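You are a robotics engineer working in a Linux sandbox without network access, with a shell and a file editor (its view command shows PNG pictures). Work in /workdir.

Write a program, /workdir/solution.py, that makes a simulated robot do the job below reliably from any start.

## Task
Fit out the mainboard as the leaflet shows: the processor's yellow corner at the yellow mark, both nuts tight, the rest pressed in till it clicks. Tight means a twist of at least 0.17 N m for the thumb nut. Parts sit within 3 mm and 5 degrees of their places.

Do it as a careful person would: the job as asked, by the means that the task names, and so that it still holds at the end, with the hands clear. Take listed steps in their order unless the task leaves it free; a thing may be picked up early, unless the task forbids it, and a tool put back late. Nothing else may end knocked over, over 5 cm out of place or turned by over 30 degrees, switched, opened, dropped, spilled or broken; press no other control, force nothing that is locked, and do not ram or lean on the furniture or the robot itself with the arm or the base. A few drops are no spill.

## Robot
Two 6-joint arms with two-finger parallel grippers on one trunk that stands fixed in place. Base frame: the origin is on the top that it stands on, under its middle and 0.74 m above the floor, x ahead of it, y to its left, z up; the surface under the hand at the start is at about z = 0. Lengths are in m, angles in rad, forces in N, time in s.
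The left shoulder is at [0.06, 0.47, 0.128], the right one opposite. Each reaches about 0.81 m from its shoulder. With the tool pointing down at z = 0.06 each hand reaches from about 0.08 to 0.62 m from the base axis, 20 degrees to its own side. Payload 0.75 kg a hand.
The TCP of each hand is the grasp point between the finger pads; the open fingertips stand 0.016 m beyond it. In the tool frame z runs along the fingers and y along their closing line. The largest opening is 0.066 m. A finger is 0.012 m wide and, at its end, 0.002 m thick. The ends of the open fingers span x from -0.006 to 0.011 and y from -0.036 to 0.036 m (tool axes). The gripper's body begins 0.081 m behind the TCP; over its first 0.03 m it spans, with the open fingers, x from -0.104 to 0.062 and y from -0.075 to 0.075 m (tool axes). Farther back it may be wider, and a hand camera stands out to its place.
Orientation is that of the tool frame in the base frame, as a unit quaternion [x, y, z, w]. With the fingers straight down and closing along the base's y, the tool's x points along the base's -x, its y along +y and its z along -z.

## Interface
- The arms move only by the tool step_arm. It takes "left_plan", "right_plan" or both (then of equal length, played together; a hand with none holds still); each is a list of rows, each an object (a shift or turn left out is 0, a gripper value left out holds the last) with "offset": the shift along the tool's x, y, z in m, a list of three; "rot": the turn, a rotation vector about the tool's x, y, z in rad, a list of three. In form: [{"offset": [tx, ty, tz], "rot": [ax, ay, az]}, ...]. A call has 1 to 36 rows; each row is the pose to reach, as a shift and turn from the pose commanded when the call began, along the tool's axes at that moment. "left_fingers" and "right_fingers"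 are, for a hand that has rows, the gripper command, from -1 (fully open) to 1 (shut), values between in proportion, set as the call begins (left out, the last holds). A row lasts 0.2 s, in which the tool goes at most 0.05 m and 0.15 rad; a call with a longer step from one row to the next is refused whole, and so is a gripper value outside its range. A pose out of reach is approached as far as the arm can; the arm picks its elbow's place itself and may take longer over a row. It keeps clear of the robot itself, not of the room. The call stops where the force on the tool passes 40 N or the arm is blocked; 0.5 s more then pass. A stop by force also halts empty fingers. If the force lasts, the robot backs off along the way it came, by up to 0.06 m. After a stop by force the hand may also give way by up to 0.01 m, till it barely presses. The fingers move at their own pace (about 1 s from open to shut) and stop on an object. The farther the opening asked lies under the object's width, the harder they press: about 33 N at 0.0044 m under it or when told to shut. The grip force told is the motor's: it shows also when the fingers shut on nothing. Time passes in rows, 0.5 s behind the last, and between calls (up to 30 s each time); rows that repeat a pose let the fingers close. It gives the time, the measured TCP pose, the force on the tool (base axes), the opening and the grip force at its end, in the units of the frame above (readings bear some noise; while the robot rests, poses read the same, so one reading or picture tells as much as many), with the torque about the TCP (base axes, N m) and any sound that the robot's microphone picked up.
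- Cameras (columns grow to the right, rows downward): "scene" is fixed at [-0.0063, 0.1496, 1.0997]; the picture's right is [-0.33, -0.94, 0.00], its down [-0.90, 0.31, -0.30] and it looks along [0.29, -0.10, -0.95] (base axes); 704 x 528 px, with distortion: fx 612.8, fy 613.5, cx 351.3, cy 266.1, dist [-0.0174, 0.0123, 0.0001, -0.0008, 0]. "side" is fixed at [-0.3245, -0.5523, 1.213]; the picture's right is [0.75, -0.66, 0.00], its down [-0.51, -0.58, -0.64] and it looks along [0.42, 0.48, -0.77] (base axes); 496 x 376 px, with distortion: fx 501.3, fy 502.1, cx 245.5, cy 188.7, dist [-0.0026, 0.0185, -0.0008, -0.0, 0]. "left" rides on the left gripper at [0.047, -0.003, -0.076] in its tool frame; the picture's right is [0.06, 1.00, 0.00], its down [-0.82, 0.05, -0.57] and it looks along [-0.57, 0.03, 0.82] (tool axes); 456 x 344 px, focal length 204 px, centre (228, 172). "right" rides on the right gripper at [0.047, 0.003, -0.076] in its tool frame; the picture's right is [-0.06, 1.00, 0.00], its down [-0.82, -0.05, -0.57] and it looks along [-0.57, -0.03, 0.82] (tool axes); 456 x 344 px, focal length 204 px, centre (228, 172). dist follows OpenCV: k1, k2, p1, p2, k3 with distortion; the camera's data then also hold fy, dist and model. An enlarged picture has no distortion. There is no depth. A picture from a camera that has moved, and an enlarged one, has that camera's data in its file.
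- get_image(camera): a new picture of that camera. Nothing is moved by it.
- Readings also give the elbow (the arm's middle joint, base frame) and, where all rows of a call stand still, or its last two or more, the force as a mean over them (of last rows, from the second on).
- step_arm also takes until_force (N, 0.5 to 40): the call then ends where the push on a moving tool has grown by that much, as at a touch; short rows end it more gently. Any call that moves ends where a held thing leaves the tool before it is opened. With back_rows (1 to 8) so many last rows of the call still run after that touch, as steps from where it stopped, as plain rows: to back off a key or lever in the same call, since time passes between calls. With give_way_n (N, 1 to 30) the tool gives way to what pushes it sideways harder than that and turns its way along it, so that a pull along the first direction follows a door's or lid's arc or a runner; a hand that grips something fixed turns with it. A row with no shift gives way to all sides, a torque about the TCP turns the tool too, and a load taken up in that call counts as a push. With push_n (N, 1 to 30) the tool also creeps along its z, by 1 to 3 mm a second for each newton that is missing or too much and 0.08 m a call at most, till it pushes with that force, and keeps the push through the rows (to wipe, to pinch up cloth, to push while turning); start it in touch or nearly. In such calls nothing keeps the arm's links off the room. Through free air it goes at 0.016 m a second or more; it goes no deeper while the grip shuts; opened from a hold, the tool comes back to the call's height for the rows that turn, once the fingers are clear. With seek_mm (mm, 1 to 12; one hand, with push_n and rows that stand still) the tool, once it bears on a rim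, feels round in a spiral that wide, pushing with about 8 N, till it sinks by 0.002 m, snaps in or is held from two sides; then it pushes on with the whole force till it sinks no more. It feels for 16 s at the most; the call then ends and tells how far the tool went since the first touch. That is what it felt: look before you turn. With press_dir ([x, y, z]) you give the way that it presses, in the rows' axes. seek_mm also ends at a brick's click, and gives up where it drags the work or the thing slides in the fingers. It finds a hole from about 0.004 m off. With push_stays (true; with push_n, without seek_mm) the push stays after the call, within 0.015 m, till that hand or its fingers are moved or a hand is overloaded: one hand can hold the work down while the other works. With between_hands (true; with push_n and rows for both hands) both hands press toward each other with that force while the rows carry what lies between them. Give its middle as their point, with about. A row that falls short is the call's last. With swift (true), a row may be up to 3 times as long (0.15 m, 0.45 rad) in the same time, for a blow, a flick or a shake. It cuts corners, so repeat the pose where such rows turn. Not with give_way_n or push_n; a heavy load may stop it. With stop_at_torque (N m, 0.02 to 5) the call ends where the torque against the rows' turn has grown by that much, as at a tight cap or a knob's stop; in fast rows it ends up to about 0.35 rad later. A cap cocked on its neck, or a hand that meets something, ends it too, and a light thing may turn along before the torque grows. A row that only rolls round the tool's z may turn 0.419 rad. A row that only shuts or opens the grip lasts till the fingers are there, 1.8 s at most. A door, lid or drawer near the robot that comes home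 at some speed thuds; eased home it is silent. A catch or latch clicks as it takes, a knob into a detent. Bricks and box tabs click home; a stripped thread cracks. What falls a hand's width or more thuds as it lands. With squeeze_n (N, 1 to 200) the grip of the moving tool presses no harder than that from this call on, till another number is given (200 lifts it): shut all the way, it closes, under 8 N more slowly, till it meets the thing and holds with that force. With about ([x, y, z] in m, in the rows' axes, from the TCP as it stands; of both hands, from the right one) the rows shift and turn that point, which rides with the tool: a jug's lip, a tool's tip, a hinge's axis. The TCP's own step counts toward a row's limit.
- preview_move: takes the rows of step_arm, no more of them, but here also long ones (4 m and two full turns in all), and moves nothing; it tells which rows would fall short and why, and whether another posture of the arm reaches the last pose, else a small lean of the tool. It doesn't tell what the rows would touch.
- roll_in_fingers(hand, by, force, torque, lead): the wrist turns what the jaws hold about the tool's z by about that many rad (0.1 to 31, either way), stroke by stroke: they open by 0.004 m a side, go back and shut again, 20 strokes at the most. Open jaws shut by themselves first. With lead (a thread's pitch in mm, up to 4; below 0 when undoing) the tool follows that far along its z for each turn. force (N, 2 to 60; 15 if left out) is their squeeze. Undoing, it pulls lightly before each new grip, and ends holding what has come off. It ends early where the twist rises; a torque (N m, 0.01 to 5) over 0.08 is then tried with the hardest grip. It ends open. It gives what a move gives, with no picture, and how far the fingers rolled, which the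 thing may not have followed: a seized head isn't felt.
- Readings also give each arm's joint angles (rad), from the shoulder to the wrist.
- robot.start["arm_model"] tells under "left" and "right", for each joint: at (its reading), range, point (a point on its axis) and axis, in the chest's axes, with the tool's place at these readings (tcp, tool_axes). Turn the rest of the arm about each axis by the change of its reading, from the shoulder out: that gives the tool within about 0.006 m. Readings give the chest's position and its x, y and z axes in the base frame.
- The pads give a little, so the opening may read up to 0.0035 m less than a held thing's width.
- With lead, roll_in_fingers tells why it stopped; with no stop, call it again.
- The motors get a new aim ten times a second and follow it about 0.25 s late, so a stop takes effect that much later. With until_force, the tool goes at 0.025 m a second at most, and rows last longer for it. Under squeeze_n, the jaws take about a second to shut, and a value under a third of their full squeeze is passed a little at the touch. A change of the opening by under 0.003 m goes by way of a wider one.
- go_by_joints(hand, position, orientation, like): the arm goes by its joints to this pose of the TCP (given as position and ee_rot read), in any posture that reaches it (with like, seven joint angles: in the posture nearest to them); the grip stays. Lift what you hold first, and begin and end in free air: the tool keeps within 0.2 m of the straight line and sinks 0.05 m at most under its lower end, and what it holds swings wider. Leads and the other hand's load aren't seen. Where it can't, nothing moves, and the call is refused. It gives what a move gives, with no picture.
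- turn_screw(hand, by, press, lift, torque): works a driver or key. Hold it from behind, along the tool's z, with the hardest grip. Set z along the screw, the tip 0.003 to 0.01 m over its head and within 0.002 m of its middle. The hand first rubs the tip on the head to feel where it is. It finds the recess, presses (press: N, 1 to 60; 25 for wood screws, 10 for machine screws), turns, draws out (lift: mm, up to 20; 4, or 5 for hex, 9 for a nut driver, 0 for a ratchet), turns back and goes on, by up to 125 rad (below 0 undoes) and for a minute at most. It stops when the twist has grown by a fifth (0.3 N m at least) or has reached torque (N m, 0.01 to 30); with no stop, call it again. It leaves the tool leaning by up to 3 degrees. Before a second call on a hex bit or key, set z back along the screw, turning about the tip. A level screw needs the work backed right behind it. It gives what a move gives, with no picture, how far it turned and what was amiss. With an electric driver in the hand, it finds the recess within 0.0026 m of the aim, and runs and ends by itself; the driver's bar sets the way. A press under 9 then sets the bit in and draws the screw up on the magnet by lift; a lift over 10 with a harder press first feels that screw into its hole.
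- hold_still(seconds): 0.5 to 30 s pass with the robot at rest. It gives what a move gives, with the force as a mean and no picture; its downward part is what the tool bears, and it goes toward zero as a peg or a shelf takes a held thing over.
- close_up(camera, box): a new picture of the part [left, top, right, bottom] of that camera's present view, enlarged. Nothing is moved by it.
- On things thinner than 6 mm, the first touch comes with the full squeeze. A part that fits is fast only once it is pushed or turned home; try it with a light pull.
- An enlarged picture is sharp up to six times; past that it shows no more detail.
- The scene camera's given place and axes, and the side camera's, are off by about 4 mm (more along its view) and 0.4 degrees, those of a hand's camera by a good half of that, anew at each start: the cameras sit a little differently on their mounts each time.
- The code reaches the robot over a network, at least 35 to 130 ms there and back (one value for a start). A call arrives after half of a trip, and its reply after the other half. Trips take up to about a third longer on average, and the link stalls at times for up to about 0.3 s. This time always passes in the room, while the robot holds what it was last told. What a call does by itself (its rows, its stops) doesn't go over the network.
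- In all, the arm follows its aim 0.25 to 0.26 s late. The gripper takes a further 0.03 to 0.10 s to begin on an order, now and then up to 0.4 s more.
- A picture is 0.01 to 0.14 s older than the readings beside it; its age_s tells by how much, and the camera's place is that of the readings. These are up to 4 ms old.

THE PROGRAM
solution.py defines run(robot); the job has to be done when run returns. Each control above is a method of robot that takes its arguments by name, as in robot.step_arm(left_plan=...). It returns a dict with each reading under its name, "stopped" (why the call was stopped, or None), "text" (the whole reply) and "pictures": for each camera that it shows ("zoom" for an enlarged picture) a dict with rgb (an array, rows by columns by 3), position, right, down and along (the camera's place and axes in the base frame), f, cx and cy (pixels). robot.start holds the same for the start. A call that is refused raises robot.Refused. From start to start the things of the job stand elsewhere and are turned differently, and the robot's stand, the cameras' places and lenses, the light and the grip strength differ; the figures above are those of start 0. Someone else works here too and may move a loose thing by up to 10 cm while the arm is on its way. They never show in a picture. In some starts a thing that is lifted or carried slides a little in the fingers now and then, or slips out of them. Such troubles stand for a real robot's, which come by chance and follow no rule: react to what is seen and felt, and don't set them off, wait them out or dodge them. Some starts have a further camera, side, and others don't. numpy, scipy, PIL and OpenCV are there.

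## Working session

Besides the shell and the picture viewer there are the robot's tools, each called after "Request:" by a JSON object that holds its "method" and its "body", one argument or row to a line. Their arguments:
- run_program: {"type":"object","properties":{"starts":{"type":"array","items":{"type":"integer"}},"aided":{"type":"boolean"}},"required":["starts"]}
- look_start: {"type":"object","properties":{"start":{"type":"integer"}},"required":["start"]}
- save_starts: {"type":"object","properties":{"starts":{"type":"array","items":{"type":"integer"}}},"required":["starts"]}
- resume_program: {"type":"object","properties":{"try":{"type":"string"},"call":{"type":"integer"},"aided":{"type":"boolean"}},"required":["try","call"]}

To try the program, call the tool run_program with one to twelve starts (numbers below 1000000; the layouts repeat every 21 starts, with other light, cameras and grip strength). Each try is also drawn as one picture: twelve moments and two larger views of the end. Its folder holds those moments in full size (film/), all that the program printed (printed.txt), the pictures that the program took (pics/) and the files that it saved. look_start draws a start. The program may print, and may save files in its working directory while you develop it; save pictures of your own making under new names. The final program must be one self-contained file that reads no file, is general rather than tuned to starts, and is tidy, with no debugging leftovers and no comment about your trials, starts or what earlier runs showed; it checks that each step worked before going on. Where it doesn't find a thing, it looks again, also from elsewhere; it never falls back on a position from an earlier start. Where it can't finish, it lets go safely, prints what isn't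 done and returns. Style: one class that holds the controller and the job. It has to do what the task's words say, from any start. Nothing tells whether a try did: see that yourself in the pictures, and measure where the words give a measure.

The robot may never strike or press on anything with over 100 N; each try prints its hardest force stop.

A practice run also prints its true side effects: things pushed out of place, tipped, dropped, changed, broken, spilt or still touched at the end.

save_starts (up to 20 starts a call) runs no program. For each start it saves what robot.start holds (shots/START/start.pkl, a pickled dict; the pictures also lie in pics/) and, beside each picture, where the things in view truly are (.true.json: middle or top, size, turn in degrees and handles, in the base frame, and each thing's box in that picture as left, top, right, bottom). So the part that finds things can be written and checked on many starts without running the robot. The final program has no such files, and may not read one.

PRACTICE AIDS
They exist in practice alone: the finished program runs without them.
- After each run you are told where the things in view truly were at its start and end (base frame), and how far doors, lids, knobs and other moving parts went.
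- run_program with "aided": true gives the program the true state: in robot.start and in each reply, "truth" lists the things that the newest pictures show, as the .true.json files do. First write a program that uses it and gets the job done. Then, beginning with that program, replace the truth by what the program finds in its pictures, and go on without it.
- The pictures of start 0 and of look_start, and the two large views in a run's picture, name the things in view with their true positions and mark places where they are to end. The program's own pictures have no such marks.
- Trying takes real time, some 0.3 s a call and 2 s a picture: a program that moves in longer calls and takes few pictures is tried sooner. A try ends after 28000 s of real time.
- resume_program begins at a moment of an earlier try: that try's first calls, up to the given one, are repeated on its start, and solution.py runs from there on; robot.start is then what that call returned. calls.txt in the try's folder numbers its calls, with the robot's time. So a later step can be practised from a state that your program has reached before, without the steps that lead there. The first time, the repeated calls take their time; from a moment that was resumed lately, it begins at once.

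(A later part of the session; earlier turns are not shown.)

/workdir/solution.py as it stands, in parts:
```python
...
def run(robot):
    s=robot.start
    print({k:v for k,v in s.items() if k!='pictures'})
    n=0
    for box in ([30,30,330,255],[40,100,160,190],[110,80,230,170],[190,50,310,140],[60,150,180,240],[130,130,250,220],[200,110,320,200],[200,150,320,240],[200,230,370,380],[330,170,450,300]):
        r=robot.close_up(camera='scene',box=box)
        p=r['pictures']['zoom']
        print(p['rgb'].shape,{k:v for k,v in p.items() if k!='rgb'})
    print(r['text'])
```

View /workdir/runs/002_start0/pics/001_zoom.png

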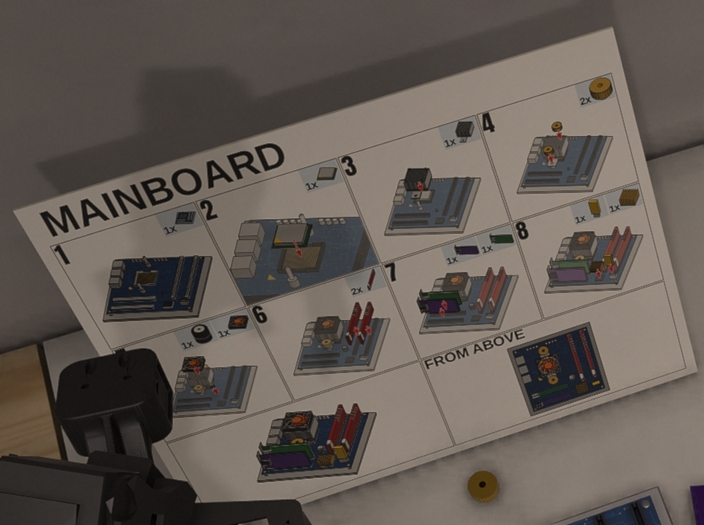

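View /workdir/runs/002_start0/pics/009_zoom.png

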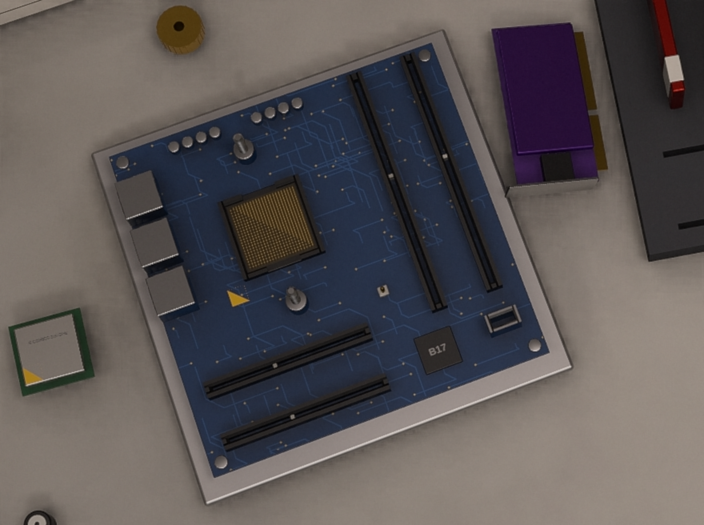

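View /workdir/runs/002_start0/pics/010_zoom.png

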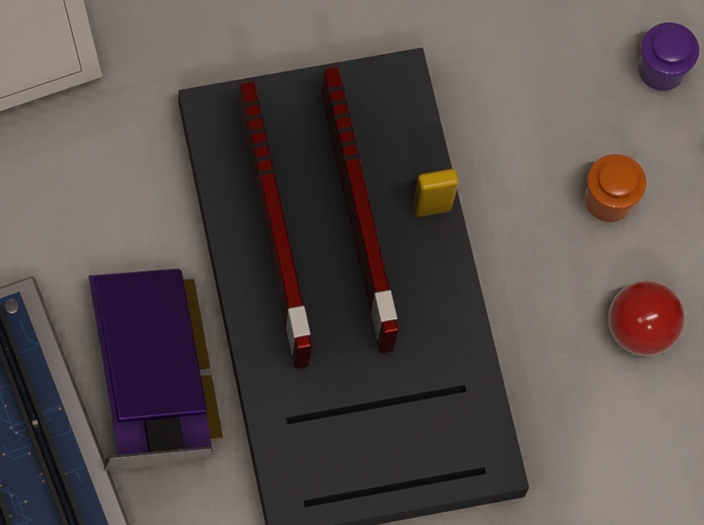

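View /workdir/runs/002_start0/film.png

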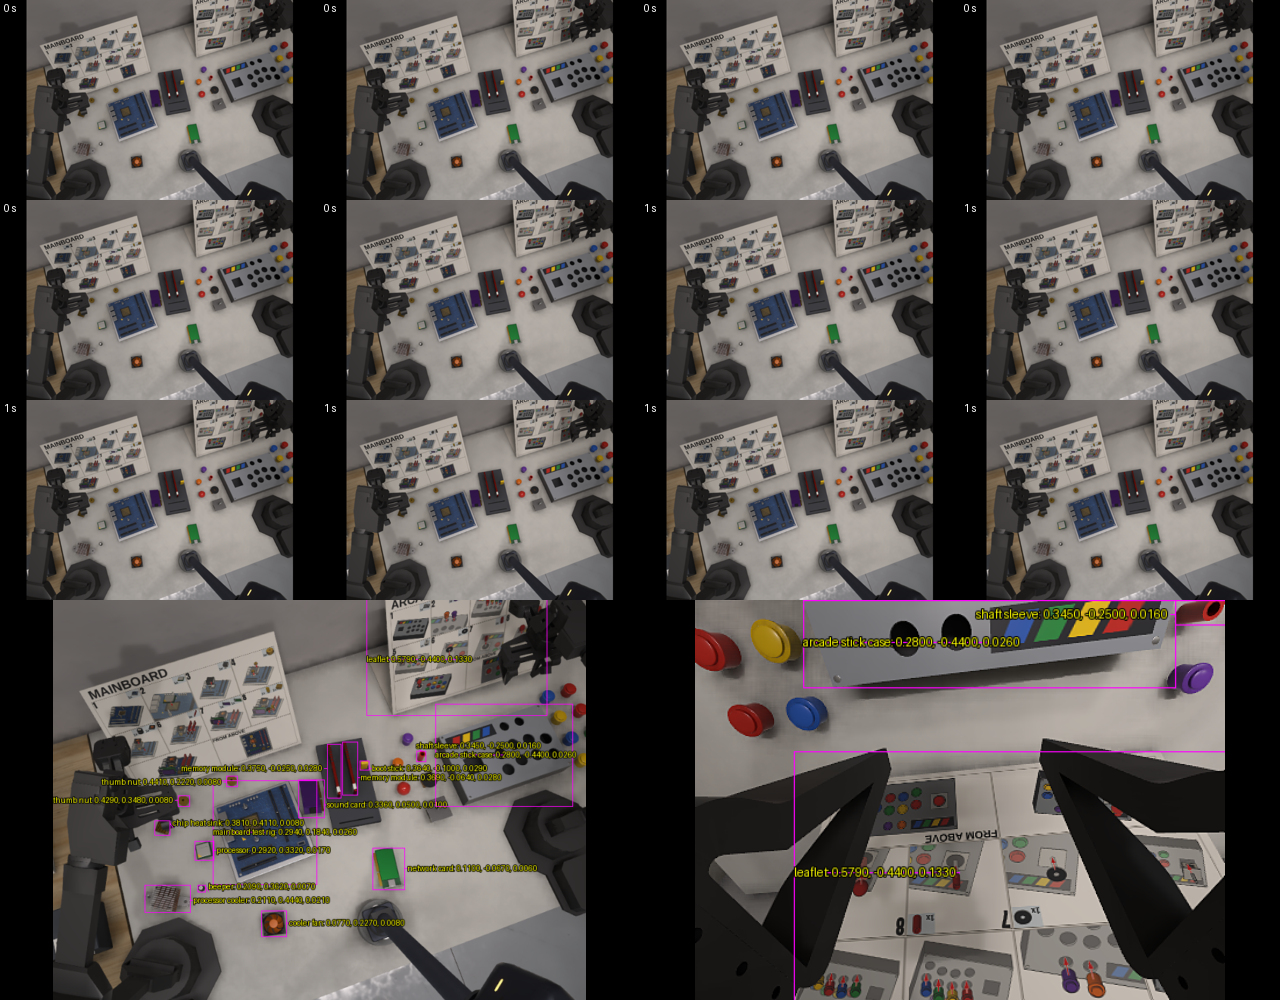

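```bash
cd /workdir; cat > /tmp/m.py <<'E'
import pickle, json, numpy as np, cv2
for g in range(5):
    ims=[]
    for i in range(g*4,g*4+4):
        s=pickle.load(open(f'shots/{i}/start.pkl','rb'))
        im=s['pictures']['scene']['rgb'][:,:,::-1].copy()
        cv2.putText(im,str(i),(10,30),0,1,(0,255,255),2)
        ims.append(cv2.resize(im,(704,528)))
    cv2.imwrite(f'/tmp/g{g}.png',np.vstack([np.hstack(ims[:2]),np.hstack(ims[2:])]))
for i in range(20):
    s=pickle.load(open(f'shots/{i}/start.pkl','rb'))
    p=s['pictures']['scene']
    print('==',i,list(s['pictures']),p['rgb'].shape,p['position'],p['along'],p['f'],s['left_position'],s['right_position'], s['pictures']['left']['rgb'].shape, s['pictures']['left']['f'])
    seen={}
    for c in s['pictures']:
        for t in json.load(open(f'shots/{i}/pics/000_{c}.true.json'))['things']:
            seen[(t['name'],tuple(t['centre']))]=t
    for t in seen.values():
        print('   ',t['name'],t['centre'],t['size'],t['yaw'],t['tilt'],t['foot_top_z'])
E
python3 /tmp/m.py
```

```text
== 0 ['scene', 'right', 'left', 'side'] (528, 704, 3) [-0.0063  0.1496  1.0997] [ 0.2863 -0.0993 -0.953 ] 612.8 [0.2657, 0.3574, 0.3392] [0.3946, -0.469, 0.2022] (344, 456, 3) 203.5
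    mainboard test rig [0.294, 0.184, 0.026] [0.2, 0.2, 0.051] -88.0 0 [0.0, 0.051]
    processor [0.292, 0.332, 0.017] [0.038, 0.038, 0.006] -93.0 0 [0.014, 0.02]
    processor cooler [0.211, 0.444, 0.021] [0.052, 0.104, 0.042] -27.0 0 [0.0, 0.043]
    thumb nut [0.429, 0.348, 0.008] [0.024, 0.024, 0.016] 150.0 0 [0.0, 0.016]
    thumb nut [0.441, 0.222, 0.008] [0.024, 0.024, 0.016] -19.0 0 [0.0, 0.016]
    cooler fan [0.077, 0.227, 0.008] [0.05, 0.05, 0.015] -102.0 0 [0.0, 0.015]
    memory module [0.375, -0.025, 0.028] [0.007, 0.133, 0.036] -98.0 0 [0.01, 0.046]
    memory module [0.369, -0.064, 0.028] [0.007, 0.133, 0.036] -98.0 0 [0.01, 0.046]
    network card [0.11, -0.067, 0.006] [0.094, 0.016, 0.056] -9.0 90 [-0.004, 0.016]
    sound card [0.336, 0.05, 0.01] [0.094, 0.016, 0.056] -10.0 79 [-0.005, 0.025]
    chip heat sink [0.381, 0.411, 0.008] [0.028, 0.028, 0.017] -124.0 0 [0.0, 0.017]
    boot stick [0.364, -0.1, 0.029] [0.018, 0.008, 0.047] -98.0 0 [0.005, 0.052]
    beeper [0.209, 0.362, 0.007] [0.014, 0.014, 0.013] 166.0 0 [0.0, 0.013]
    arcade stick case [0.28, -0.44, 0.026] [0.28, 0.176, 0.052] -90.0 0 [0.0, 0.052]
    leaflet [0.579, -0.44, 0.133] [0.42, 0.193, 0.265] -90.0 0 [0.0, 0.265]
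    shaft sleeve [0.345, -0.25, 0.016] [0.016, 0.016, 0.031] -90.0 0 [0.0, 0.031]
== 1 ['scene', 'right', 'left', 'side'] (528, 704, 3) [0.0803 0.2307 1.0786] [ 0.1777 -0.0632 -0.9821] 580.1 [0.2836, 0.4116, 0.3198] [0.3945, -0.4701, 0.2023] (344, 456, 3) 203.5
    mainboard test rig [0.33, 0.17, 0.026] [0.2, 0.2, 0.051] -90.0 0 [0.0, 0.051]
    processor [0.263, 0.34, 0.017] [0.038, 0.038, 0.006] -93.0 0 [0.014, 0.02]
    processor cooler [0.394, 0.34, 0.021] [0.052, 0.104, 0.042] -103.0 0 [0.0, 0.043]
    thumb nut [0.474, 0.154, 0.008] [0.024, 0.024, 0.016] 32.0 0 [0.0, 0.016]
    thumb nut [0.485, 0.304, 0.008] [0.024, 0.024, 0.016] 173.0 0 [0.0, 0.016]
    cooler fan [0.203, 0.409, 0.008] [0.05, 0.05, 0.015] -85.0 0 [0.0, 0.015]
    memory module [0.396, -0.02, 0.028] [0.007, 0.133, 0.036] -105.0 0 [0.01, 0.046]
    memory module [0.385, -0.059, 0.028] [0.007, 0.133, 0.036] -105.0 0 [0.01, 0.046]
    network card [0.142, 0.024, 0.006] [0.094, 0.016, 0.056] -178.0 90 [-0.004, 0.016]
    sound card [0.168, 0.132, 0.006] [0.094, 0.016, 0.056] -122.0 90 [-0.004, 0.016]
    chip heat sink [0.166, 0.285, 0.008] [0.028, 0.028, 0.017] -179.0 0 [0.0, 0.017]
    boot stick [0.376, -0.094, 0.029] [0.018, 0.008, 0.047] -105.0 0 [0.005, 0.052]
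    beeper [0.313, 0.427, 0.007] [0.014, 0.014, 0.013] -63.0 0 [0.0, 0.013]
    arcade stick case [0.33, -0.44, 0.026] [0.28, 0.176, 0.052] -90.0 0 [0.0, 0.052]
    leaflet [0.629, -0.44, 0.133] [0.42, 0.193, 0.265] -90.0 0 [0.0, 0.265]
    shaft sleeve [0.395, -0.25, 0.016] [0.016, 0.016, 0.031] -90.0 0 [0.0, 0.031]
== 2 ['scene', 'right', 'left', 'side'] (528, 704, 3) [ 0.3186 -0.0181  1.4039] [-0.0614  0.1155 -0.9914] 688.4 [0.3406, 0.3559, 0.2451] [0.2871, -0.003, 0.2117] (344, 456, 3) 203.5
    mainboard test rig [0.366, 0.165, 0.026] [0.2, 0.2, 0.051] -87.0 0 [0.0, 0.051]
    processor [0.219, 0.239, 0.017] [0.038, 0.038, 0.006] -92.0 0 [0.014, 0.02]
    processor cooler [0.573, 0.448, 0.021] [0.052, 0.104, 0.042] 55.0 0 [0.0, 0.043]
    thumb nut [0.393, 0.373, 0.008] [0.024, 0.024, 0.016] 54.0 0 [0.0, 0.016]
    thumb nut [0.36, 0.465, 0.008] [0.024, 0.024, 0.016] -25.0 0 [0.0, 0.016]
    cooler fan [0.129, 0.242, 0.008] [0.05, 0.05, 0.015] -78.0 0 [0.0, 0.015]
    memory module [0.392, -0.045, 0.028] [0.007, 0.133, 0.036] -92.0 0 [0.01, 0.046]
    memory module [0.391, -0.085, 0.028] [0.007, 0.133, 0.036] -92.0 0 [0.01, 0.046]
    network card [0.188, 0.104, 0.006] [0.094, 0.016, 0.056] 86.0 90 [-0.004, 0.016]
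    sound card [0.167, -0.033, 0.006] [0.094, 0.016, 0.056] 89.0 90 [-0.004, 0.016]
    chip heat sink [0.278, 0.37, 0.008] [0.028, 0.028, 0.017] 92.0 0 [0.0, 0.017]
    boot stick [0.39, -0.121, 0.029] [0.018, 0.008, 0.047] -92.0 0 [0.005, 0.052]
    beeper [0.448, 0.397, 0.007] [0.014, 0.014, 0.013] 153.0 0 [0.0, 0.013]
    card holder [0.361, -0.074, 0.008] [0.12, 0.224, 0.016] -92.0 0 [0.0, 0.016]
    ball top [0.33, -0.175, 0.016] [0.035, 0.035, 0.032] -90.0 0 [0.0, 0.032]
    processor rest [0.219, 0.239, 0.007] [0.032, 0.024, 0.014] -92.0 0 [0.0, 0.014]
== 3 ['scene', 'right', 'left', 'side'] (528, 704, 3) [-0.0323  0.1421  0.9879] [ 0.2657  0.0401 -0.9632] 501.8 [0.4264, 0.3527, 0.2416] [0.3473, -0.0545, 0.2121] (344, 456, 3) 203.5
    mainboard test rig [0.33, 0.17, 0.026] [0.2, 0.2, 0.051] -90.0 0 [0.0, 0.051]
    processor [0.302, 0.313, 0.017] [0.038, 0.038, 0.006] -83.0 0 [0.014, 0.02]
    processor cooler [0.422, 0.39, 0.021] [0.052, 0.104, 0.042] -162.0 0 [0.0, 0.043]
    thumb nut [0.476, 0.238, 0.008] [0.024, 0.024, 0.016] 64.0 0 [0.0, 0.016]
    thumb nut [0.349, 0.382, 0.008] [0.024, 0.024, 0.016] -25.0 0 [0.0, 0.016]
    cooler fan [0.242, 0.461, 0.008] [0.05, 0.05, 0.015] -138.0 0 [0.0, 0.015]
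    memory module [0.41, -0.007, 0.028] [0.007, 0.133, 0.036] -88.0 0 [0.01, 0.046]
    memory module [0.411, -0.047, 0.028] [0.007, 0.133, 0.036] -88.0 0 [0.01, 0.046]
    network card [0.167, 0.196, 0.006] [0.094, 0.016, 0.056] 171.0 90 [-0.004, 0.016]
    sound card [0.152, 0.03, 0.006] [0.094, 0.016, 0.056] 33.0 90 [-0.004, 0.016]
    chip heat sink [0.134, 0.302, 0.008] [0.028, 0.028, 0.017] 111.0 0 [0.0, 0.017]
    boot stick [0.413, -0.083, 0.029] [0.018, 0.008, 0.047] -88.0 0 [0.005, 0.052]
    beeper [0.48, 0.167, 0.007] [0.014, 0.014, 0.013] 155.0 0 [0.0, 0.013]
    card holder [0.381, -0.038, 0.008] [0.12, 0.224, 0.016] -88.0 0 [0.0, 0.016]
    ball top [0.33, -0.175, 0.016] [0.035, 0.035, 0.032] -90.0 0 [0.0, 0.032]
    small orange button [0.395, -0.185, 0.015] [0.028, 0.028, 0.03] -90.0 0 [0.0, 0.03]
== 4 ['scene', 'right', 'left', 'side'] (528, 704, 3) [0.5224 0.0979 1.0044] [-0.2348  0.108  -0.966 ] 541.2 [0.2755, 0.3155, 0.3165] [0.2866, -0.0195, 0.2131] (344, 456, 3) 203.5
    mainboard test rig [0.269, 0.185, 0.026] [0.2, 0.2, 0.051] -89.0 0 [0.0, 0.051]
    processor [0.285, 0.343, 0.017] [0.038, 0.038, 0.006] -80.0 0 [0.014, 0.02]
    processor cooler [0.297, 0.481, 0.021] [0.052, 0.104, 0.042] -97.0 0 [0.0, 0.043]
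    thumb nut [0.473, 0.323, 0.008] [0.024, 0.024, 0.016] -121.0 0 [0.0, 0.016]
    thumb nut [0.434, 0.432, 0.008] [0.024, 0.024, 0.016] 133.0 0 [0.0, 0.016]
    cooler fan [0.525, 0.468, 0.008] [0.05, 0.05, 0.015] 151.0 0 [0.0, 0.015]
    memory module [0.388, 0.02, 0.028] [0.007, 0.133, 0.036] -96.0 0 [0.01, 0.046]
    memory module [0.384, -0.02, 0.028] [0.007, 0.133, 0.036] -96.0 0 [0.01, 0.046]
    network card [0.296, 0.0, 0.038] [0.094, 0.016, 0.056] -96.0 0 [0.01, 0.066]
    sound card [0.393, -0.106, 0.006] [0.094, 0.016, 0.056] -180.0 90 [-0.004, 0.016]
    chip heat sink [0.419, 0.348, 0.008] [0.028, 0.028, 0.017] 28.0 0 [0.0, 0.017]
    boot stick [0.38, -0.055, 0.029] [0.018, 0.008, 0.047] -96.0 0 [0.005, 0.052]
    beeper [0.072, 0.245, 0.007] [0.014, 0.014, 0.013] 167.0 0 [0.0, 0.013]
    card holder [0.355, -0.007, 0.008] [0.12, 0.224, 0.016] -96.0 0 [0.0, 0.016]
    ball top [0.334, -0.145, 0.016] [0.035, 0.035, 0.032] -96.0 0 [0.0, 0.032]
    small orange button [0.395, -0.185, 0.015] [0.028, 0.028, 0.03] -90.0 0 [0.0, 0.03]
== 5 ['scene', 'right', 'left', 'side'] (528, 704, 3) [ 0.3826 -0.0642  1.4072] [-0.1023  0.1445 -0.9842] 688.4 [0.3547, 0.3409, 0.2958] [0.2867, -0.0088, 0.2128] (344, 456, 3) 203.5
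    mainboard test rig [0.372, 0.17, 0.026] [0.2, 0.2, 0.051] -77.0 0 [0.0, 0.051]
    processor [0.18, 0.249, 0.017] [0.038, 0.038, 0.006] -107.0 0 [0.014, 0.02]
    processor cooler [0.363, 0.35, 0.021] [0.052, 0.104, 0.042] -99.0 0 [0.0, 0.043]
    thumb nut [0.449, 0.381, 0.008] [0.024, 0.024, 0.016] 161.0 0 [0.0, 0.016]
    thumb nut [0.421, 0.456, 0.008] [0.024, 0.024, 0.016] -41.0 0 [0.0, 0.016]
    cooler fan [0.291, 0.485, 0.008] [0.05, 0.05, 0.015] -71.0 0 [0.0, 0.015]
    memory module [0.377, -0.023, 0.028] [0.007, 0.133, 0.036] -80.0 0 [0.01, 0.046]
    memory module [0.384, -0.062, 0.028] [0.007, 0.133, 0.036] -80.0 0 [0.01, 0.046]
    network card [0.188, -0.09, 0.006] [0.094, 0.016, 0.056] 28.0 90 [-0.004, 0.016]
    sound card [0.149, -0.028, 0.006] [0.094, 0.016, 0.056] 20.0 90 [-0.004, 0.016]
    chip heat sink [0.548, 0.476, 0.008] [0.028, 0.028, 0.017] -88.0 0 [0.0, 0.017]
    boot stick [0.39, -0.098, 0.029] [0.018, 0.008, 0.047] -80.0 0 [0.005, 0.052]
    beeper [0.512, 0.382, 0.007] [0.014, 0.014, 0.013] 86.0 0 [0.0, 0.013]
    card holder [0.353, -0.058, 0.008] [0.12, 0.224, 0.016] -80.0 0 [0.0, 0.016]
    ball top [0.33, -0.175, 0.016] [0.035, 0.035, 0.032] -90.0 0 [0.0, 0.032]
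    small orange button [0.395, -0.185, 0.015] [0.028, 0.028, 0.03] -90.0 0 [0.0, 0.03]
== 6 ['scene', 'right', 'left', 'side'] (528, 704, 3) [ 0.1034 -0.0311  1.0047] [ 0.1722  0.2091 -0.9626] 660.3 [0.3006, 0.4195, 0.2628] [0.2867, 0.0079, 0.2124] (344, 456, 3) 203.5
    mainboard test rig [0.161, 0.158, 0.026] [0.2, 0.2, 0.051] 81.0 0 [0.0, 0.051]
    processor [0.242, 0.372, 0.017] [0.038, 0.038, 0.006] -90.0 0 [0.014, 0.02]
    processor cooler [0.355, 0.305, 0.021] [0.052, 0.104, 0.042] -103.0 0 [0.0, 0.043]
    thumb nut [0.362, 0.228, 0.008] [0.024, 0.024, 0.016] 175.0 0 [0.0, 0.016]
    thumb nut [0.33, 0.377, 0.008] [0.024, 0.024, 0.016] -15.0 0 [0.0, 0.016]
    cooler fan [0.367, 0.458, 0.008] [0.05, 0.05, 0.015] 5.0 0 [0.0, 0.015]
    memory module [0.378, -0.035, 0.028] [0.007, 0.133, 0.036] -90.0 0 [0.01, 0.046]
    memory module [0.377, -0.075, 0.028] [0.007, 0.133, 0.036] -90.0 0 [0.01, 0.046]
    network card [0.175, -0.074, 0.006] [0.094, 0.016, 0.056] 110.0 90 [-0.004, 0.016]
    sound card [0.373, 0.135, 0.006] [0.094, 0.016, 0.056] 79.0 90 [-0.004, 0.016]
    chip heat sink [0.262, 0.314, 0.008] [0.028, 0.028, 0.017] 105.0 0 [0.0, 0.017]
    boot stick [0.377, -0.111, 0.029] [0.018, 0.008, 0.047] -90.0 0 [0.005, 0.052]
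    beeper [0.196, 0.385, 0.007] [0.014, 0.014, 0.013] -46.0 0 [0.0, 0.013]
    card holder [0.347, -0.064, 0.008] [0.12, 0.224, 0.016] -90.0 0 [0.0, 0.016]
    ball top [0.33, -0.175, 0.016] [0.035, 0.035, 0.032] -90.0 0 [0.0, 0.032]
    processor rest [0.242, 0.372, 0.007] [0.032, 0.024, 0.014] -90.0 0 [0.0, 0.014]
== 7 ['scene', 'right', 'left', 'side'] (528, 704, 3) [0.0454 0.225  0.9839] [ 0.3084 -0.0572 -0.9496] 688.4 [0.3687, 0.3936, 0.3001] [0.2873, -0.0182, 0.2154] (344, 456, 3) 203.5
    mainboard test rig [0.33, 0.17, 0.026] [0.2, 0.2, 0.051] -90.0 0 [0.0, 0.051]
    processor [0.303, 0.368, 0.017] [0.038, 0.038, 0.006] -126.0 0 [0.014, 0.02]
    processor cooler [0.137, 0.108, 0.021] [0.052, 0.104, 0.042] 42.0 0 [0.0, 0.043]
    thumb nut [0.383, 0.35, 0.008] [0.024, 0.024, 0.016] -132.0 0 [0.0, 0.016]
    thumb nut [0.293, 0.428, 0.008] [0.024, 0.024, 0.016] 119.0 0 [0.0, 0.016]
    cooler fan [0.497, 0.454, 0.008] [0.05, 0.05, 0.015] -167.0 0 [0.0, 0.015]
    memory module [0.412, -0.016, 0.028] [0.007, 0.133, 0.036] -91.0 0 [0.01, 0.046]
    memory module [0.411, -0.056, 0.028] [0.007, 0.133, 0.036] -91.0 0 [0.01, 0.046]
    network card [0.222, -0.09, 0.006] [0.094, 0.016, 0.056] -120.0 90 [-0.004, 0.016]
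    sound card [0.461, 0.095, 0.011] [0.094, 0.016, 0.056] -80.0 89 [-0.004, 0.025]
    chip heat sink [0.174, 0.339, 0.008] [0.028, 0.028, 0.017] 6.0 0 [0.0, 0.017]
    boot stick [0.41, -0.092, 0.029] [0.018, 0.008, 0.047] -91.0 0 [0.005, 0.052]
    beeper [0.474, 0.179, 0.007] [0.014, 0.014, 0.013] -134.0 0 [0.0, 0.013]
    card holder [0.381, -0.045, 0.008] [0.12, 0.224, 0.016] -91.0 0 [0.0, 0.016]
    ball top [0.33, -0.175, 0.016] [0.035, 0.035, 0.032] -90.0 0 [0.0, 0.032]
    small orange button [0.395, -0.185, 0.015] [0.028, 0.028, 0.03] -90.0 0 [0.0, 0.03]
== 8 ['scene', 'right', 'left', 'side'] (528, 704, 3) [0.1386 0.1647 0.9931] [ 0.2157  0.0102 -0.9764] 688.4 [0.285, 0.3066, 0.3377] [0.3506, -0.0317, 0.2123] (344, 456, 3) 203.5
    mainboard test rig [0.393, 0.164, 0.026] [0.2, 0.2, 0.051] -103.0 0 [0.0, 0.051]
    processor [0.218, 0.27, 0.017] [0.038, 0.038, 0.006] -71.0 0 [0.014, 0.02]
    processor cooler [0.355, 0.352, 0.021] [0.052, 0.104, 0.042] -96.0 0 [0.0, 0.043]
    thumb nut [0.468, 0.363, 0.008] [0.024, 0.024, 0.016] 131.0 0 [0.0, 0.016]
    thumb nut [0.446, 0.458, 0.008] [0.024, 0.024, 0.016] 17.0 0 [0.0, 0.016]
    cooler fan [0.229, 0.432, 0.008] [0.05, 0.05, 0.015] -112.0 0 [0.0, 0.015]
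    memory module [0.367, -0.005, 0.028] [0.007, 0.133, 0.036] -90.0 0 [0.01, 0.046]
    memory module [0.367, -0.045, 0.028] [0.007, 0.133, 0.036] -90.0 0 [0.01, 0.046]
    network card [0.164, 0.018, 0.006] [0.094, 0.016, 0.056] -41.0 90 [-0.004, 0.016]
    sound card [0.479, -0.049, 0.012] [0.094, 0.016, 0.056] 98.0 105 [-0.006, 0.03]
    chip heat sink [0.31, 0.433, 0.008] [0.028, 0.028, 0.017] 160.0 0 [0.0, 0.017]
    boot stick [0.367, -0.081, 0.029] [0.018, 0.008, 0.047] -90.0 0 [0.005, 0.052]
    beeper [0.48, 0.313, 0.007] [0.014, 0.014, 0.013] -130.0 0 [0.0, 0.013]
    card holder [0.337, -0.035, 0.008] [0.12, 0.224, 0.016] -90.0 0 [0.0, 0.016]
    ball top [0.33, -0.175, 0.016] [0.035, 0.035, 0.032] -90.0 0 [0.0, 0.032]
    small orange button [0.395, -0.185, 0.015] [0.028, 0.028, 0.03] -90.0 0 [0.0, 0.03]
== 9 ['scene', 'right', 'left', 'side'] (528, 704, 3) [-0.0985  0.1318  1.012 ] [ 0.3285  0.0474 -0.9433] 688.4 [0.285, 0.3078, 0.3249] [0.2874, 0.0072, 0.2133] (344, 456, 3) 203.5
    mainboard test rig [0.182, 0.212, 0.026] [0.2, 0.2, 0.051] -77.0 0 [0.0, 0.051]
    processor [0.219, 0.428, 0.017] [0.038, 0.038, 0.006] -83.0 0 [0.014, 0.02]
    processor cooler [0.49, 0.523, 0.021] [0.052, 0.104, 0.042] -59.0 0 [0.0, 0.043]
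    thumb nut [0.333, 0.305, 0.008] [0.024, 0.024, 0.016] 67.0 0 [0.0, 0.016]
    thumb nut [0.398, 0.378, 0.008] [0.024, 0.024, 0.016] -110.0 0 [0.0, 0.016]
    cooler fan [0.316, 0.437, 0.008] [0.05, 0.05, 0.015] -124.0 0 [0.0, 0.015]
    memory module [0.308, 0.044, 0.028] [0.007, 0.133, 0.036] -84.0 0 [0.01, 0.046]
    memory module [0.312, 0.004, 0.028] [0.007, 0.133, 0.036] -84.0 0 [0.01, 0.046]
    network card [0.125, 0.045, 0.015] [0.094, 0.016, 0.056] -55.0 102 [0.0, 0.03]
    sound card [0.147, -0.062, 0.016] [0.094, 0.016, 0.056] 3.0 90 [0.0, 0.032]
    chip heat sink [0.311, 0.368, 0.008] [0.028, 0.028, 0.017] 15.0 0 [0.0, 0.017]
    boot stick [0.316, -0.031, 0.029] [0.018, 0.008, 0.047] -84.0 0 [0.005, 0.052]
    beeper [0.285, 0.506, 0.007] [0.014, 0.014, 0.013] -103.0 0 [0.0, 0.013]
    card holder [0.281, 0.011, 0.008] [0.12, 0.224, 0.016] -84.0 0 [0.0, 0.016]
    ball top [0.28, -0.125, 0.016] [0.035, 0.035, 0.032] -90.0 0 [0.0, 0.032]
    small orange button [0.345, -0.135, 0.015] [0.028, 0.028, 0.03] -90.0 0 [0.0, 0.03]
== 10 ['scene', 'right', 'left', 'side'] (528, 704, 3) [-0.1371 -0.0671  1.1332] [ 0.3467  0.018  -0.9378] 652.2 [0.352, 0.3488, 0.2897] [0.3946, -0.4695, 0.2022] (344, 456, 3) 203.5
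    mainboard test rig [0.301, 0.174, 0.026] [0.2, 0.2, 0.051] -78.0 0 [0.0, 0.051]
    processor [0.332, 0.373, 0.017] [0.038, 0.038, 0.006] -94.0 0 [0.014, 0.02]
    processor cooler [0.092, 0.298, 0.021] [0.052, 0.104, 0.042] 177.0 0 [0.0, 0.043]
    thumb nut [0.466, 0.284, 0.008] [0.024, 0.024, 0.016] 34.0 0 [0.0, 0.016]
    thumb nut [0.596, 0.43, 0.008] [0.024, 0.024, 0.016] 19.0 0 [0.0, 0.016]
    cooler fan [0.449, 0.356, 0.008] [0.05, 0.05, 0.015] -8.0 0 [0.0, 0.015]
    memory module [0.376, -0.029, 0.028] [0.007, 0.133, 0.036] -85.0 0 [0.01, 0.046]
    memory module [0.379, -0.069, 0.028] [0.007, 0.133, 0.036] -85.0 0 [0.01, 0.046]
    network card [0.486, -0.117, 0.014] [0.094, 0.016, 0.056] -144.0 66 [-0.006, 0.034]
    sound card [0.161, -0.038, 0.006] [0.094, 0.016, 0.056] -35.0 90 [-0.004, 0.016]
    chip heat sink [0.211, 0.414, 0.008] [0.028, 0.028, 0.017] -56.0 0 [0.0, 0.017]
    boot stick [0.382, -0.104, 0.029] [0.018, 0.008, 0.047] -85.0 0 [0.005, 0.052]
    beeper [0.369, 0.421, 0.007] [0.014, 0.014, 0.013] 140.0 0 [0.0, 0.013]
    arcade stick case [0.33, -0.44, 0.026] [0.28, 0.176, 0.052] -90.0 0 [0.0, 0.052]
    leaflet [0.629, -0.44, 0.133] [0.42, 0.193, 0.265] -90.0 0 [0.0, 0.265]
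    processor rest [0.332, 0.373, 0.007] [0.032, 0.024, 0.014] -94.0 0 [0.0, 0.014]
== 11 ['scene', 'right', 'left', 'side'] (528, 704, 3) [ 0.0396 -0.275   1.1033] [ 0.2251  0.3359 -0.9146] 649.0 [0.3524, 0.3638, 0.2655] [0.3946, -0.4705, 0.202] (344, 456, 3) 203.5
    mainboard test rig [0.349, 0.174, 0.026] [0.2, 0.2, 0.051] 98.0 0 [0.0, 0.051]
    processor [0.168, 0.261, 0.017] [0.038, 0.038, 0.006] -126.0 0 [0.014, 0.02]
    processor cooler [0.369, 0.349, 0.021] [0.052, 0.104, 0.042] -73.0 0 [0.0, 0.043]
    thumb nut [0.489, 0.429, 0.008] [0.024, 0.024, 0.016] -157.0 0 [0.0, 0.016]
    thumb nut [0.366, 0.435, 0.008] [0.024, 0.024, 0.016] 180.0 0 [0.0, 0.016]
    cooler fan [0.161, 0.354, 0.008] [0.05, 0.05, 0.015] -100.0 0 [0.0, 0.015]
    memory module [0.393, 0.007, 0.028] [0.007, 0.133, 0.036] -84.0 0 [0.01, 0.046]
    memory module [0.397, -0.033, 0.028] [0.007, 0.133, 0.036] -84.0 0 [0.01, 0.046]
    network card [0.166, -0.024, 0.006] [0.094, 0.016, 0.056] -10.0 90 [-0.004, 0.016]
    sound card [0.243, -0.123, 0.006] [0.094, 0.016, 0.056] -46.0 90 [-0.004, 0.016]
    chip heat sink [0.492, 0.334, 0.008] [0.028, 0.028, 0.017] -106.0 0 [0.0, 0.017]
    boot stick [0.401, -0.069, 0.029] [0.018, 0.008, 0.047] -84.0 0 [0.005, 0.052]
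    beeper [0.245, 0.405, 0.007] [0.014, 0.014, 0.013] 142.0 0 [0.0, 0.013]
    arcade stick case [0.33, -0.44, 0.026] [0.28, 0.176, 0.052] -90.0 0 [0.0, 0.052]
    leaflet [0.629, -0.44, 0.133] [0.42, 0.193, 0.265] -90.0 0 [0.0, 0.265]
    shaft sleeve [0.395, -0.25, 0.016] [0.016, 0.016, 0.031] -90.0 0 [0.0, 0.031]
== 12 ['scene', 'right', 'left', 'side'] (528, 704, 3) [-0.0703  0.1977  1.0944] [ 0.3575 -0.1397 -0.9234] 645.0 [0.3542, 0.3691, 0.2655] [0.3948, -0.4702, 0.2018] (344, 456, 3) 203.5
    mainboard test rig [0.347, 0.144, 0.026] [0.2, 0.2, 0.051] 2.0 0 [0.0, 0.051]
    processor [0.186, 0.354, 0.017] [0.038, 0.038, 0.006] -63.0 0 [0.014, 0.02]
    processor cooler [0.298, 0.417, 0.021] [0.052, 0.104, 0.042] -86.0 0 [0.0, 0.043]
    thumb nut [0.36, 0.319, 0.008] [0.024, 0.024, 0.016] 170.0 0 [0.0, 0.016]
    thumb nut [0.458, 0.347, 0.008] [0.024, 0.024, 0.016] 109.0 0 [0.0, 0.016]
    cooler fan [0.45, 0.473, 0.008] [0.05, 0.05, 0.015] -121.0 0 [0.0, 0.015]
    memory module [0.378, -0.014, 0.028] [0.007, 0.133, 0.036] -88.0 0 [0.01, 0.046]
    memory module [0.379, -0.053, 0.028] [0.007, 0.133, 0.036] -88.0 0 [0.01, 0.046]
    network card [0.197, 0.183, 0.006] [0.094, 0.016, 0.056] -90.0 90 [-0.004, 0.016]
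    sound card [0.249, -0.047, 0.038] [0.094, 0.016, 0.056] -88.0 0 [0.01, 0.066]
    chip heat sink [0.269, 0.497, 0.008] [0.028, 0.028, 0.017] 0.0 0 [0.0, 0.017]
    boot stick [0.38, -0.089, 0.029] [0.018, 0.008, 0.047] -88.0 0 [0.005, 0.052]
    beeper [0.243, 0.33, 0.007] [0.014, 0.014, 0.013] -40.0 0 [0.0, 0.013]
    arcade stick case [0.33, -0.44, 0.026] [0.28, 0.176, 0.052] -90.0 0 [0.0, 0.052]
    leaflet [0.629, -0.44, 0.133] [0.42, 0.193, 0.265] -90.0 0 [0.0, 0.265]
    shaft sleeve [0.395, -0.25, 0.016] [0.016, 0.016, 0.031] -90.0 0 [0.0, 0.031]
== 13 ['scene', 'right', 'left', 'side'] (528, 704, 3) [ 0.3112 -0.1406  0.9949] [-0.1043  0.2903 -0.9512] 563.2 [0.2854, 0.3071, 0.3277] [0.2875, 0.0016, 0.2116] (344, 456, 3) 203.5
    mainboard test rig [0.342, 0.174, 0.026] [0.2, 0.2, 0.051] -85.0 0 [0.0, 0.051]
    processor [0.252, 0.341, 0.017] [0.038, 0.038, 0.006] -124.0 0 [0.014, 0.02]
    processor cooler [0.35, 0.357, 0.021] [0.052, 0.104, 0.042] -77.0 0 [0.0, 0.043]
    thumb nut [0.444, 0.416, 0.008] [0.024, 0.024, 0.016] -178.0 0 [0.0, 0.016]
    thumb nut [0.534, 0.416, 0.008] [0.024, 0.024, 0.016] -9.0 0 [0.0, 0.016]
    cooler fan [0.152, 0.199, 0.008] [0.05, 0.05, 0.015] 137.0 0 [0.0, 0.015]
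    memory module [0.367, 0.004, 0.028] [0.007, 0.133, 0.036] -87.0 0 [0.01, 0.046]
    memory module [0.369, -0.036, 0.028] [0.007, 0.133, 0.036] -87.0 0 [0.01, 0.046]
    network card [0.156, -0.06, 0.006] [0.094, 0.016, 0.056] -55.0 90 [-0.004, 0.016]
    sound card [0.238, -0.14, 0.006] [0.094, 0.016, 0.056] 13.0 90 [-0.004, 0.016]
    chip heat sink [0.424, 0.499, 0.008] [0.028, 0.028, 0.017] 74.0 0 [0.0, 0.017]
    boot stick [0.371, -0.072, 0.029] [0.018, 0.008, 0.047] -87.0 0 [0.005, 0.052]
    beeper [0.498, 0.351, 0.007] [0.014, 0.014, 0.013] -154.0 0 [0.0, 0.013]
    card holder [0.339, -0.027, 0.008] [0.12, 0.224, 0.016] -87.0 0 [0.0, 0.016]
    ball top [0.33, -0.175, 0.016] [0.035, 0.035, 0.032] -90.0 0 [0.0, 0.032]
    small orange button [0.395, -0.185, 0.015] [0.028, 0.028, 0.03] -90.0 0 [0.0, 0.03]
== 14 ['scene', 'right', 'left', 'side'] (528, 704, 3) [-0.0196 -0.0536  1.1347] [ 0.2614  0.0221 -0.965 ] 536.9 [0.2875, 0.4107, 0.3242] [0.3948, -0.4692, 0.2016] (344, 456, 3) 203.5
    mainboard test rig [0.235, 0.156, 0.026] [0.2, 0.2, 0.051] -90.0 0 [0.0, 0.051]
    processor [0.25, 0.316, 0.017] [0.038, 0.038, 0.006] -84.0 0 [0.014, 0.02]
    processor cooler [0.34, 0.369, 0.021] [0.052, 0.104, 0.042] 19.0 0 [0.0, 0.043]
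    thumb nut [0.488, 0.279, 0.008] [0.024, 0.024, 0.016] -14.0 0 [0.0, 0.016]
    thumb nut [0.476, 0.428, 0.008] [0.024, 0.024, 0.016] -76.0 0 [0.0, 0.016]
    cooler fan [0.382, 0.476, 0.008] [0.05, 0.05, 0.015] -23.0 0 [0.0, 0.015]
    memory module [0.431, 0.001, 0.028] [0.007, 0.133, 0.036] -94.0 0 [0.01, 0.046]
    memory module [0.429, -0.039, 0.028] [0.007, 0.133, 0.036] -94.0 0 [0.01, 0.046]
    network card [0.479, 0.171, 0.006] [0.094, 0.016, 0.056] 108.0 90 [-0.004, 0.016]
    sound card [0.16, -0.082, 0.006] [0.094, 0.016, 0.056] 65.0 90 [-0.004, 0.016]
    chip heat sink [0.37, 0.179, 0.008] [0.028, 0.028, 0.017] -3.0 0 [0.0, 0.017]
    boot stick [0.427, -0.075, 0.029] [0.018, 0.008, 0.047] -94.0 0 [0.005, 0.052]
    beeper [0.25, 0.398, 0.007] [0.014, 0.014, 0.013] 163.0 0 [0.0, 0.013]
    arcade stick case [0.33, -0.44, 0.026] [0.28, 0.176, 0.052] -90.0 0 [0.0, 0.052]
    leaflet [0.629, -0.44, 0.133] [0.42, 0.193, 0.265] -90.0 0 [0.0, 0.265]
    shaft sleeve [0.395, -0.25, 0.016] [0.016, 0.016, 0.031] -90.0 0 [0.0, 0.031]
== 15 ['scene', 'right', 'left', 'side'] (528, 704, 3) [-0.0637  0.2     0.9403] [ 3.770e-01 -1.000e-04 -9.262e-01] 663.7 [0.3874, 0.3194, 0.2545] [0.2874, -0.0113, 0.2124] (344, 456, 3) 203.5
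    mainboard test rig [0.244, 0.167, 0.026] [0.2, 0.2, 0.051] -178.0 0 [0.0, 0.051]
    processor [0.163, 0.314, 0.017] [0.038, 0.038, 0.006] -98.0 0 [0.014, 0.02]
    processor cooler [0.372, 0.341, 0.021] [0.052, 0.104, 0.042] -98.0 0 [0.0, 0.043]
    thumb nut [0.445, 0.258, 0.008] [0.024, 0.024, 0.016] -120.0 0 [0.0, 0.016]
    thumb nut [0.476, 0.329, 0.008] [0.024, 0.024, 0.016] 118.0 0 [0.0, 0.016]
    cooler fan [0.226, 0.457, 0.008] [0.05, 0.05, 0.015] -3.0 0 [0.0, 0.015]
    memory module [0.344, 0.002, 0.028] [0.007, 0.133, 0.036] -89.0 0 [0.01, 0.046]
    memory module [0.344, -0.038, 0.028] [0.007, 0.133, 0.036] -89.0 0 [0.01, 0.046]
    network card [0.422, 0.159, 0.006] [0.094, 0.016, 0.056] 2.0 90 [-0.004, 0.016]
    sound card [0.183, -0.001, 0.015] [0.094, 0.016, 0.056] -95.0 111 [-0.006, 0.035]
    chip heat sink [0.25, 0.369, 0.008] [0.028, 0.028, 0.017] -11.0 0 [0.0, 0.017]
    boot stick [0.345, -0.074, 0.029] [0.018, 0.008, 0.047] -89.0 0 [0.005, 0.052]
    beeper [0.403, 0.102, 0.007] [0.014, 0.014, 0.013] 46.0 0 [0.0, 0.013]
    card holder [0.314, -0.029, 0.008] [0.12, 0.224, 0.016] -89.0 0 [0.0, 0.016]
    ball top [0.33, -0.175, 0.016] [0.035, 0.035, 0.032] -90.0 0 [0.0, 0.032]
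    small orange button [0.395, -0.185, 0.015] [0.028, 0.028, 0.03] -90.0 0 [0.0, 0.03]
== 16 ['scene', 'right', 'left', 'side'] (528, 704, 3) [-0.0053  0.1649  1.1316] [ 0.2762 -0.083  -0.9575] 573.6 [0.3604, 0.4331, 0.293] [0.3947, -0.4694, 0.2022] (344, 456, 3) 203.5
    mainboard test rig [0.264, 0.17, 0.026] [0.2, 0.2, 0.051] 173.0 0 [0.0, 0.051]
    processor [0.254, 0.336, 0.017] [0.038, 0.038, 0.006] -89.0 0 [0.014, 0.02]
    processor cooler [0.439, 0.1, 0.021] [0.052, 0.104, 0.042] -12.0 0 [0.0, 0.043]
    thumb nut [0.327, 0.378, 0.008] [0.024, 0.024, 0.016] -54.0 0 [0.0, 0.016]
    thumb nut [0.421, 0.453, 0.008] [0.024, 0.024, 0.016] 97.0 0 [0.0, 0.016]
    cooler fan [0.248, 0.458, 0.008] [0.05, 0.05, 0.015] 164.0 0 [0.0, 0.015]
    memory module [0.376, -0.044, 0.028] [0.007, 0.133, 0.036] -96.0 0 [0.01, 0.046]
    memory module [0.373, -0.083, 0.028] [0.007, 0.133, 0.036] -96.0 0 [0.01, 0.046]
    network card [0.284, -0.064, 0.038] [0.094, 0.016, 0.056] -96.0 0 [0.01, 0.066]
    sound card [0.188, -0.043, 0.006] [0.094, 0.016, 0.056] -130.0 90 [-0.004, 0.016]
    chip heat sink [0.441, 0.277, 0.008] [0.028, 0.028, 0.017] 22.0 0 [0.0, 0.017]
    boot stick [0.369, -0.119, 0.029] [0.018, 0.008, 0.047] -96.0 0 [0.005, 0.052]
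    beeper [0.363, 0.506, 0.007] [0.014, 0.014, 0.013] -97.0 0 [0.0, 0.013]
    arcade stick case [0.33, -0.44, 0.026] [0.28, 0.176, 0.052] -90.0 0 [0.0, 0.052]
    leaflet [0.629, -0.44, 0.133] [0.42, 0.193, 0.265] -90.0 0 [0.0, 0.265]
    shaft sleeve [0.395, -0.25, 0.016] [0.016, 0.016, 0.031] -90.0 0 [0.0, 0.031]
== 17 ['scene', 'right', 'left', 'side'] (528, 704, 3) [-0.0535 -0.0662  1.12  ] [ 0.3602  0.0578 -0.9311] 570.8 [0.2672, 0.3556, 0.3167] [0.3948, -0.4699, 0.2022] (344, 456, 3) 203.5
    mainboard test rig [0.25, 0.235, 0.026] [0.2, 0.2, 0.051] -172.0 0 [0.0, 0.051]
    processor [0.268, 0.427, 0.017] [0.038, 0.038, 0.006] -82.0 0 [0.014, 0.02]
    processor cooler [0.447, 0.264, 0.021] [0.052, 0.104, 0.042] -30.0 0 [0.0, 0.043]
    thumb nut [0.486, 0.389, 0.008] [0.024, 0.024, 0.016] -80.0 0 [0.0, 0.016]
    thumb nut [0.379, 0.537, 0.008] [0.024, 0.024, 0.016] 63.0 0 [0.0, 0.016]
    cooler fan [0.253, 0.502, 0.008] [0.05, 0.05, 0.015] -72.0 0 [0.0, 0.015]
    memory module [0.407, 0.012, 0.028] [0.007, 0.133, 0.036] -93.0 0 [0.01, 0.046]
    memory module [0.405, -0.028, 0.028] [0.007, 0.133, 0.036] -93.0 0 [0.01, 0.046]
    network card [0.168, 0.008, 0.006] [0.094, 0.016, 0.056] 47.0 90 [-0.004, 0.016]
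    sound card [0.276, -0.009, 0.038] [0.094, 0.016, 0.056] -93.0 0 [0.01, 0.066]
    chip heat sink [0.42, 0.483, 0.008] [0.028, 0.028, 0.017] 93.0 0 [0.0, 0.017]
    boot stick [0.403, -0.064, 0.029] [0.018, 0.008, 0.047] -93.0 0 [0.005, 0.052]
    beeper [0.489, 0.433, 0.007] [0.014, 0.014, 0.013] 125.0 0 [0.0, 0.013]
    arcade stick case [0.33, -0.39, 0.026] [0.28, 0.176, 0.052] -90.0 0 [0.0, 0.052]
    leaflet [0.629, -0.39, 0.133] [0.42, 0.193, 0.265] -90.0 0 [0.0, 0.265]
    processor rest [0.268, 0.427, 0.007] [0.032, 0.024, 0.014] -82.0 0 [0.0, 0.014]
== 18 ['scene', 'right', 'left', 'side'] (528, 704, 3) [ 0.1067 -0.1284  0.9865] [ 0.192   0.2095 -0.9588] 449.3 [0.2877, 0.3049, 0.2996] [0.2864, -0.0001, 0.2116] (344, 456, 3) 203.5
    mainboard test rig [0.355, 0.174, 0.026] [0.2, 0.2, 0.051] -95.0 0 [0.0, 0.051]
    processor [0.198, 0.255, 0.017] [0.038, 0.038, 0.006] -100.0 0 [0.014, 0.02]
    processor cooler [0.234, 0.488, 0.021] [0.052, 0.104, 0.042] 98.0 0 [0.0, 0.043]
    thumb nut [0.4, 0.315, 0.008] [0.024, 0.024, 0.016] -167.0 0 [0.0, 0.016]
    thumb nut [0.47, 0.361, 0.008] [0.024, 0.024, 0.016] 25.0 0 [0.0, 0.016]
    cooler fan [0.344, 0.44, 0.008] [0.05, 0.05, 0.015] 153.0 0 [0.0, 0.015]
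    memory module [0.39, -0.02, 0.028] [0.007, 0.133, 0.036] -84.0 0 [0.01, 0.046]
    memory module [0.395, -0.06, 0.028] [0.007, 0.133, 0.036] -84.0 0 [0.01, 0.046]
    network card [0.141, -0.006, 0.006] [0.094, 0.016, 0.056] 24.0 90 [-0.004, 0.016]
    sound card [0.233, -0.151, 0.006] [0.094, 0.016, 0.056] -6.0 90 [-0.004, 0.016]
    chip heat sink [0.307, 0.318, 0.008] [0.028, 0.028, 0.017] -100.0 0 [0.0, 0.017]
    boot stick [0.399, -0.095, 0.029] [0.018, 0.008, 0.047] -84.0 0 [0.005, 0.052]
    beeper [0.093, 0.318, 0.007] [0.014, 0.014, 0.013] 13.0 0 [0.0, 0.013]
    card holder [0.364, -0.053, 0.008] [0.12, 0.224, 0.016] -84.0 0 [0.0, 0.016]
    ball top [0.33, -0.175, 0.016] [0.035, 0.035, 0.032] -90.0 0 [0.0, 0.032]
    small orange button [0.395, -0.185, 0.015] [0.028, 0.028, 0.03] -90.0 0 [0.0, 0.03]
== 19 ['scene', 'right', 'left', 'side'] (528, 704, 3) [ 0.3936 -0.0288  1.3719] [-0.1051  0.0921 -0.9902] 688.4 [0.3365, 0.3802, 0.3166] [0.2878, 0.0046, 0.212] (344, 456, 3) 203.5
    mainboard test rig [0.349, 0.19, 0.026] [0.2, 0.2, 0.051] -95.0 0 [0.0, 0.051]
    processor [0.185, 0.274, 0.017] [0.038, 0.038, 0.006] -91.0 0 [0.014, 0.02]
    processor cooler [0.135, 0.068, 0.021] [0.052, 0.104, 0.042] 30.0 0 [0.0, 0.043]
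    thumb nut [0.462, 0.341, 0.008] [0.024, 0.024, 0.016] 87.0 0 [0.0, 0.016]
    thumb nut [0.362, 0.38, 0.008] [0.024, 0.024, 0.016] 21.0 0 [0.0, 0.016]
    cooler fan [0.271, 0.478, 0.008] [0.05, 0.05, 0.015] 34.0 0 [0.0, 0.015]
    memory module [0.354, -0.018, 0.028] [0.007, 0.133, 0.036] -88.0 0 [0.01, 0.046]
    memory module [0.356, -0.058, 0.028] [0.007, 0.133, 0.036] -88.0 0 [0.01, 0.046]
    network card [0.123, 0.208, 0.006] [0.094, 0.016, 0.056] -74.0 90 [-0.004, 0.016]
    sound card [0.238, -0.135, 0.015] [0.094, 0.016, 0.056] 4.0 104 [0.0, 0.03]
    chip heat sink [0.384, 0.454, 0.008] [0.028, 0.028, 0.017] -37.0 0 [0.0, 0.017]
    boot stick [0.357, -0.094, 0.029] [0.018, 0.008, 0.047] -88.0 0 [0.005, 0.052]
    beeper [0.469, 0.422, 0.007] [0.014, 0.014, 0.013] 19.0 0 [0.0, 0.013]
    card holder [0.325, -0.049, 0.008] [0.12, 0.224, 0.016] -88.0 0 [0.0, 0.016]
    ball top [0.33, -0.175, 0.016] [0.035, 0.035, 0.032] -90.0 0 [0.0, 0.032]
    small orange button [0.395, -0.185, 0.015] [0.028, 0.028, 0.03] -90.0 0 [0.0, 0.03]
```

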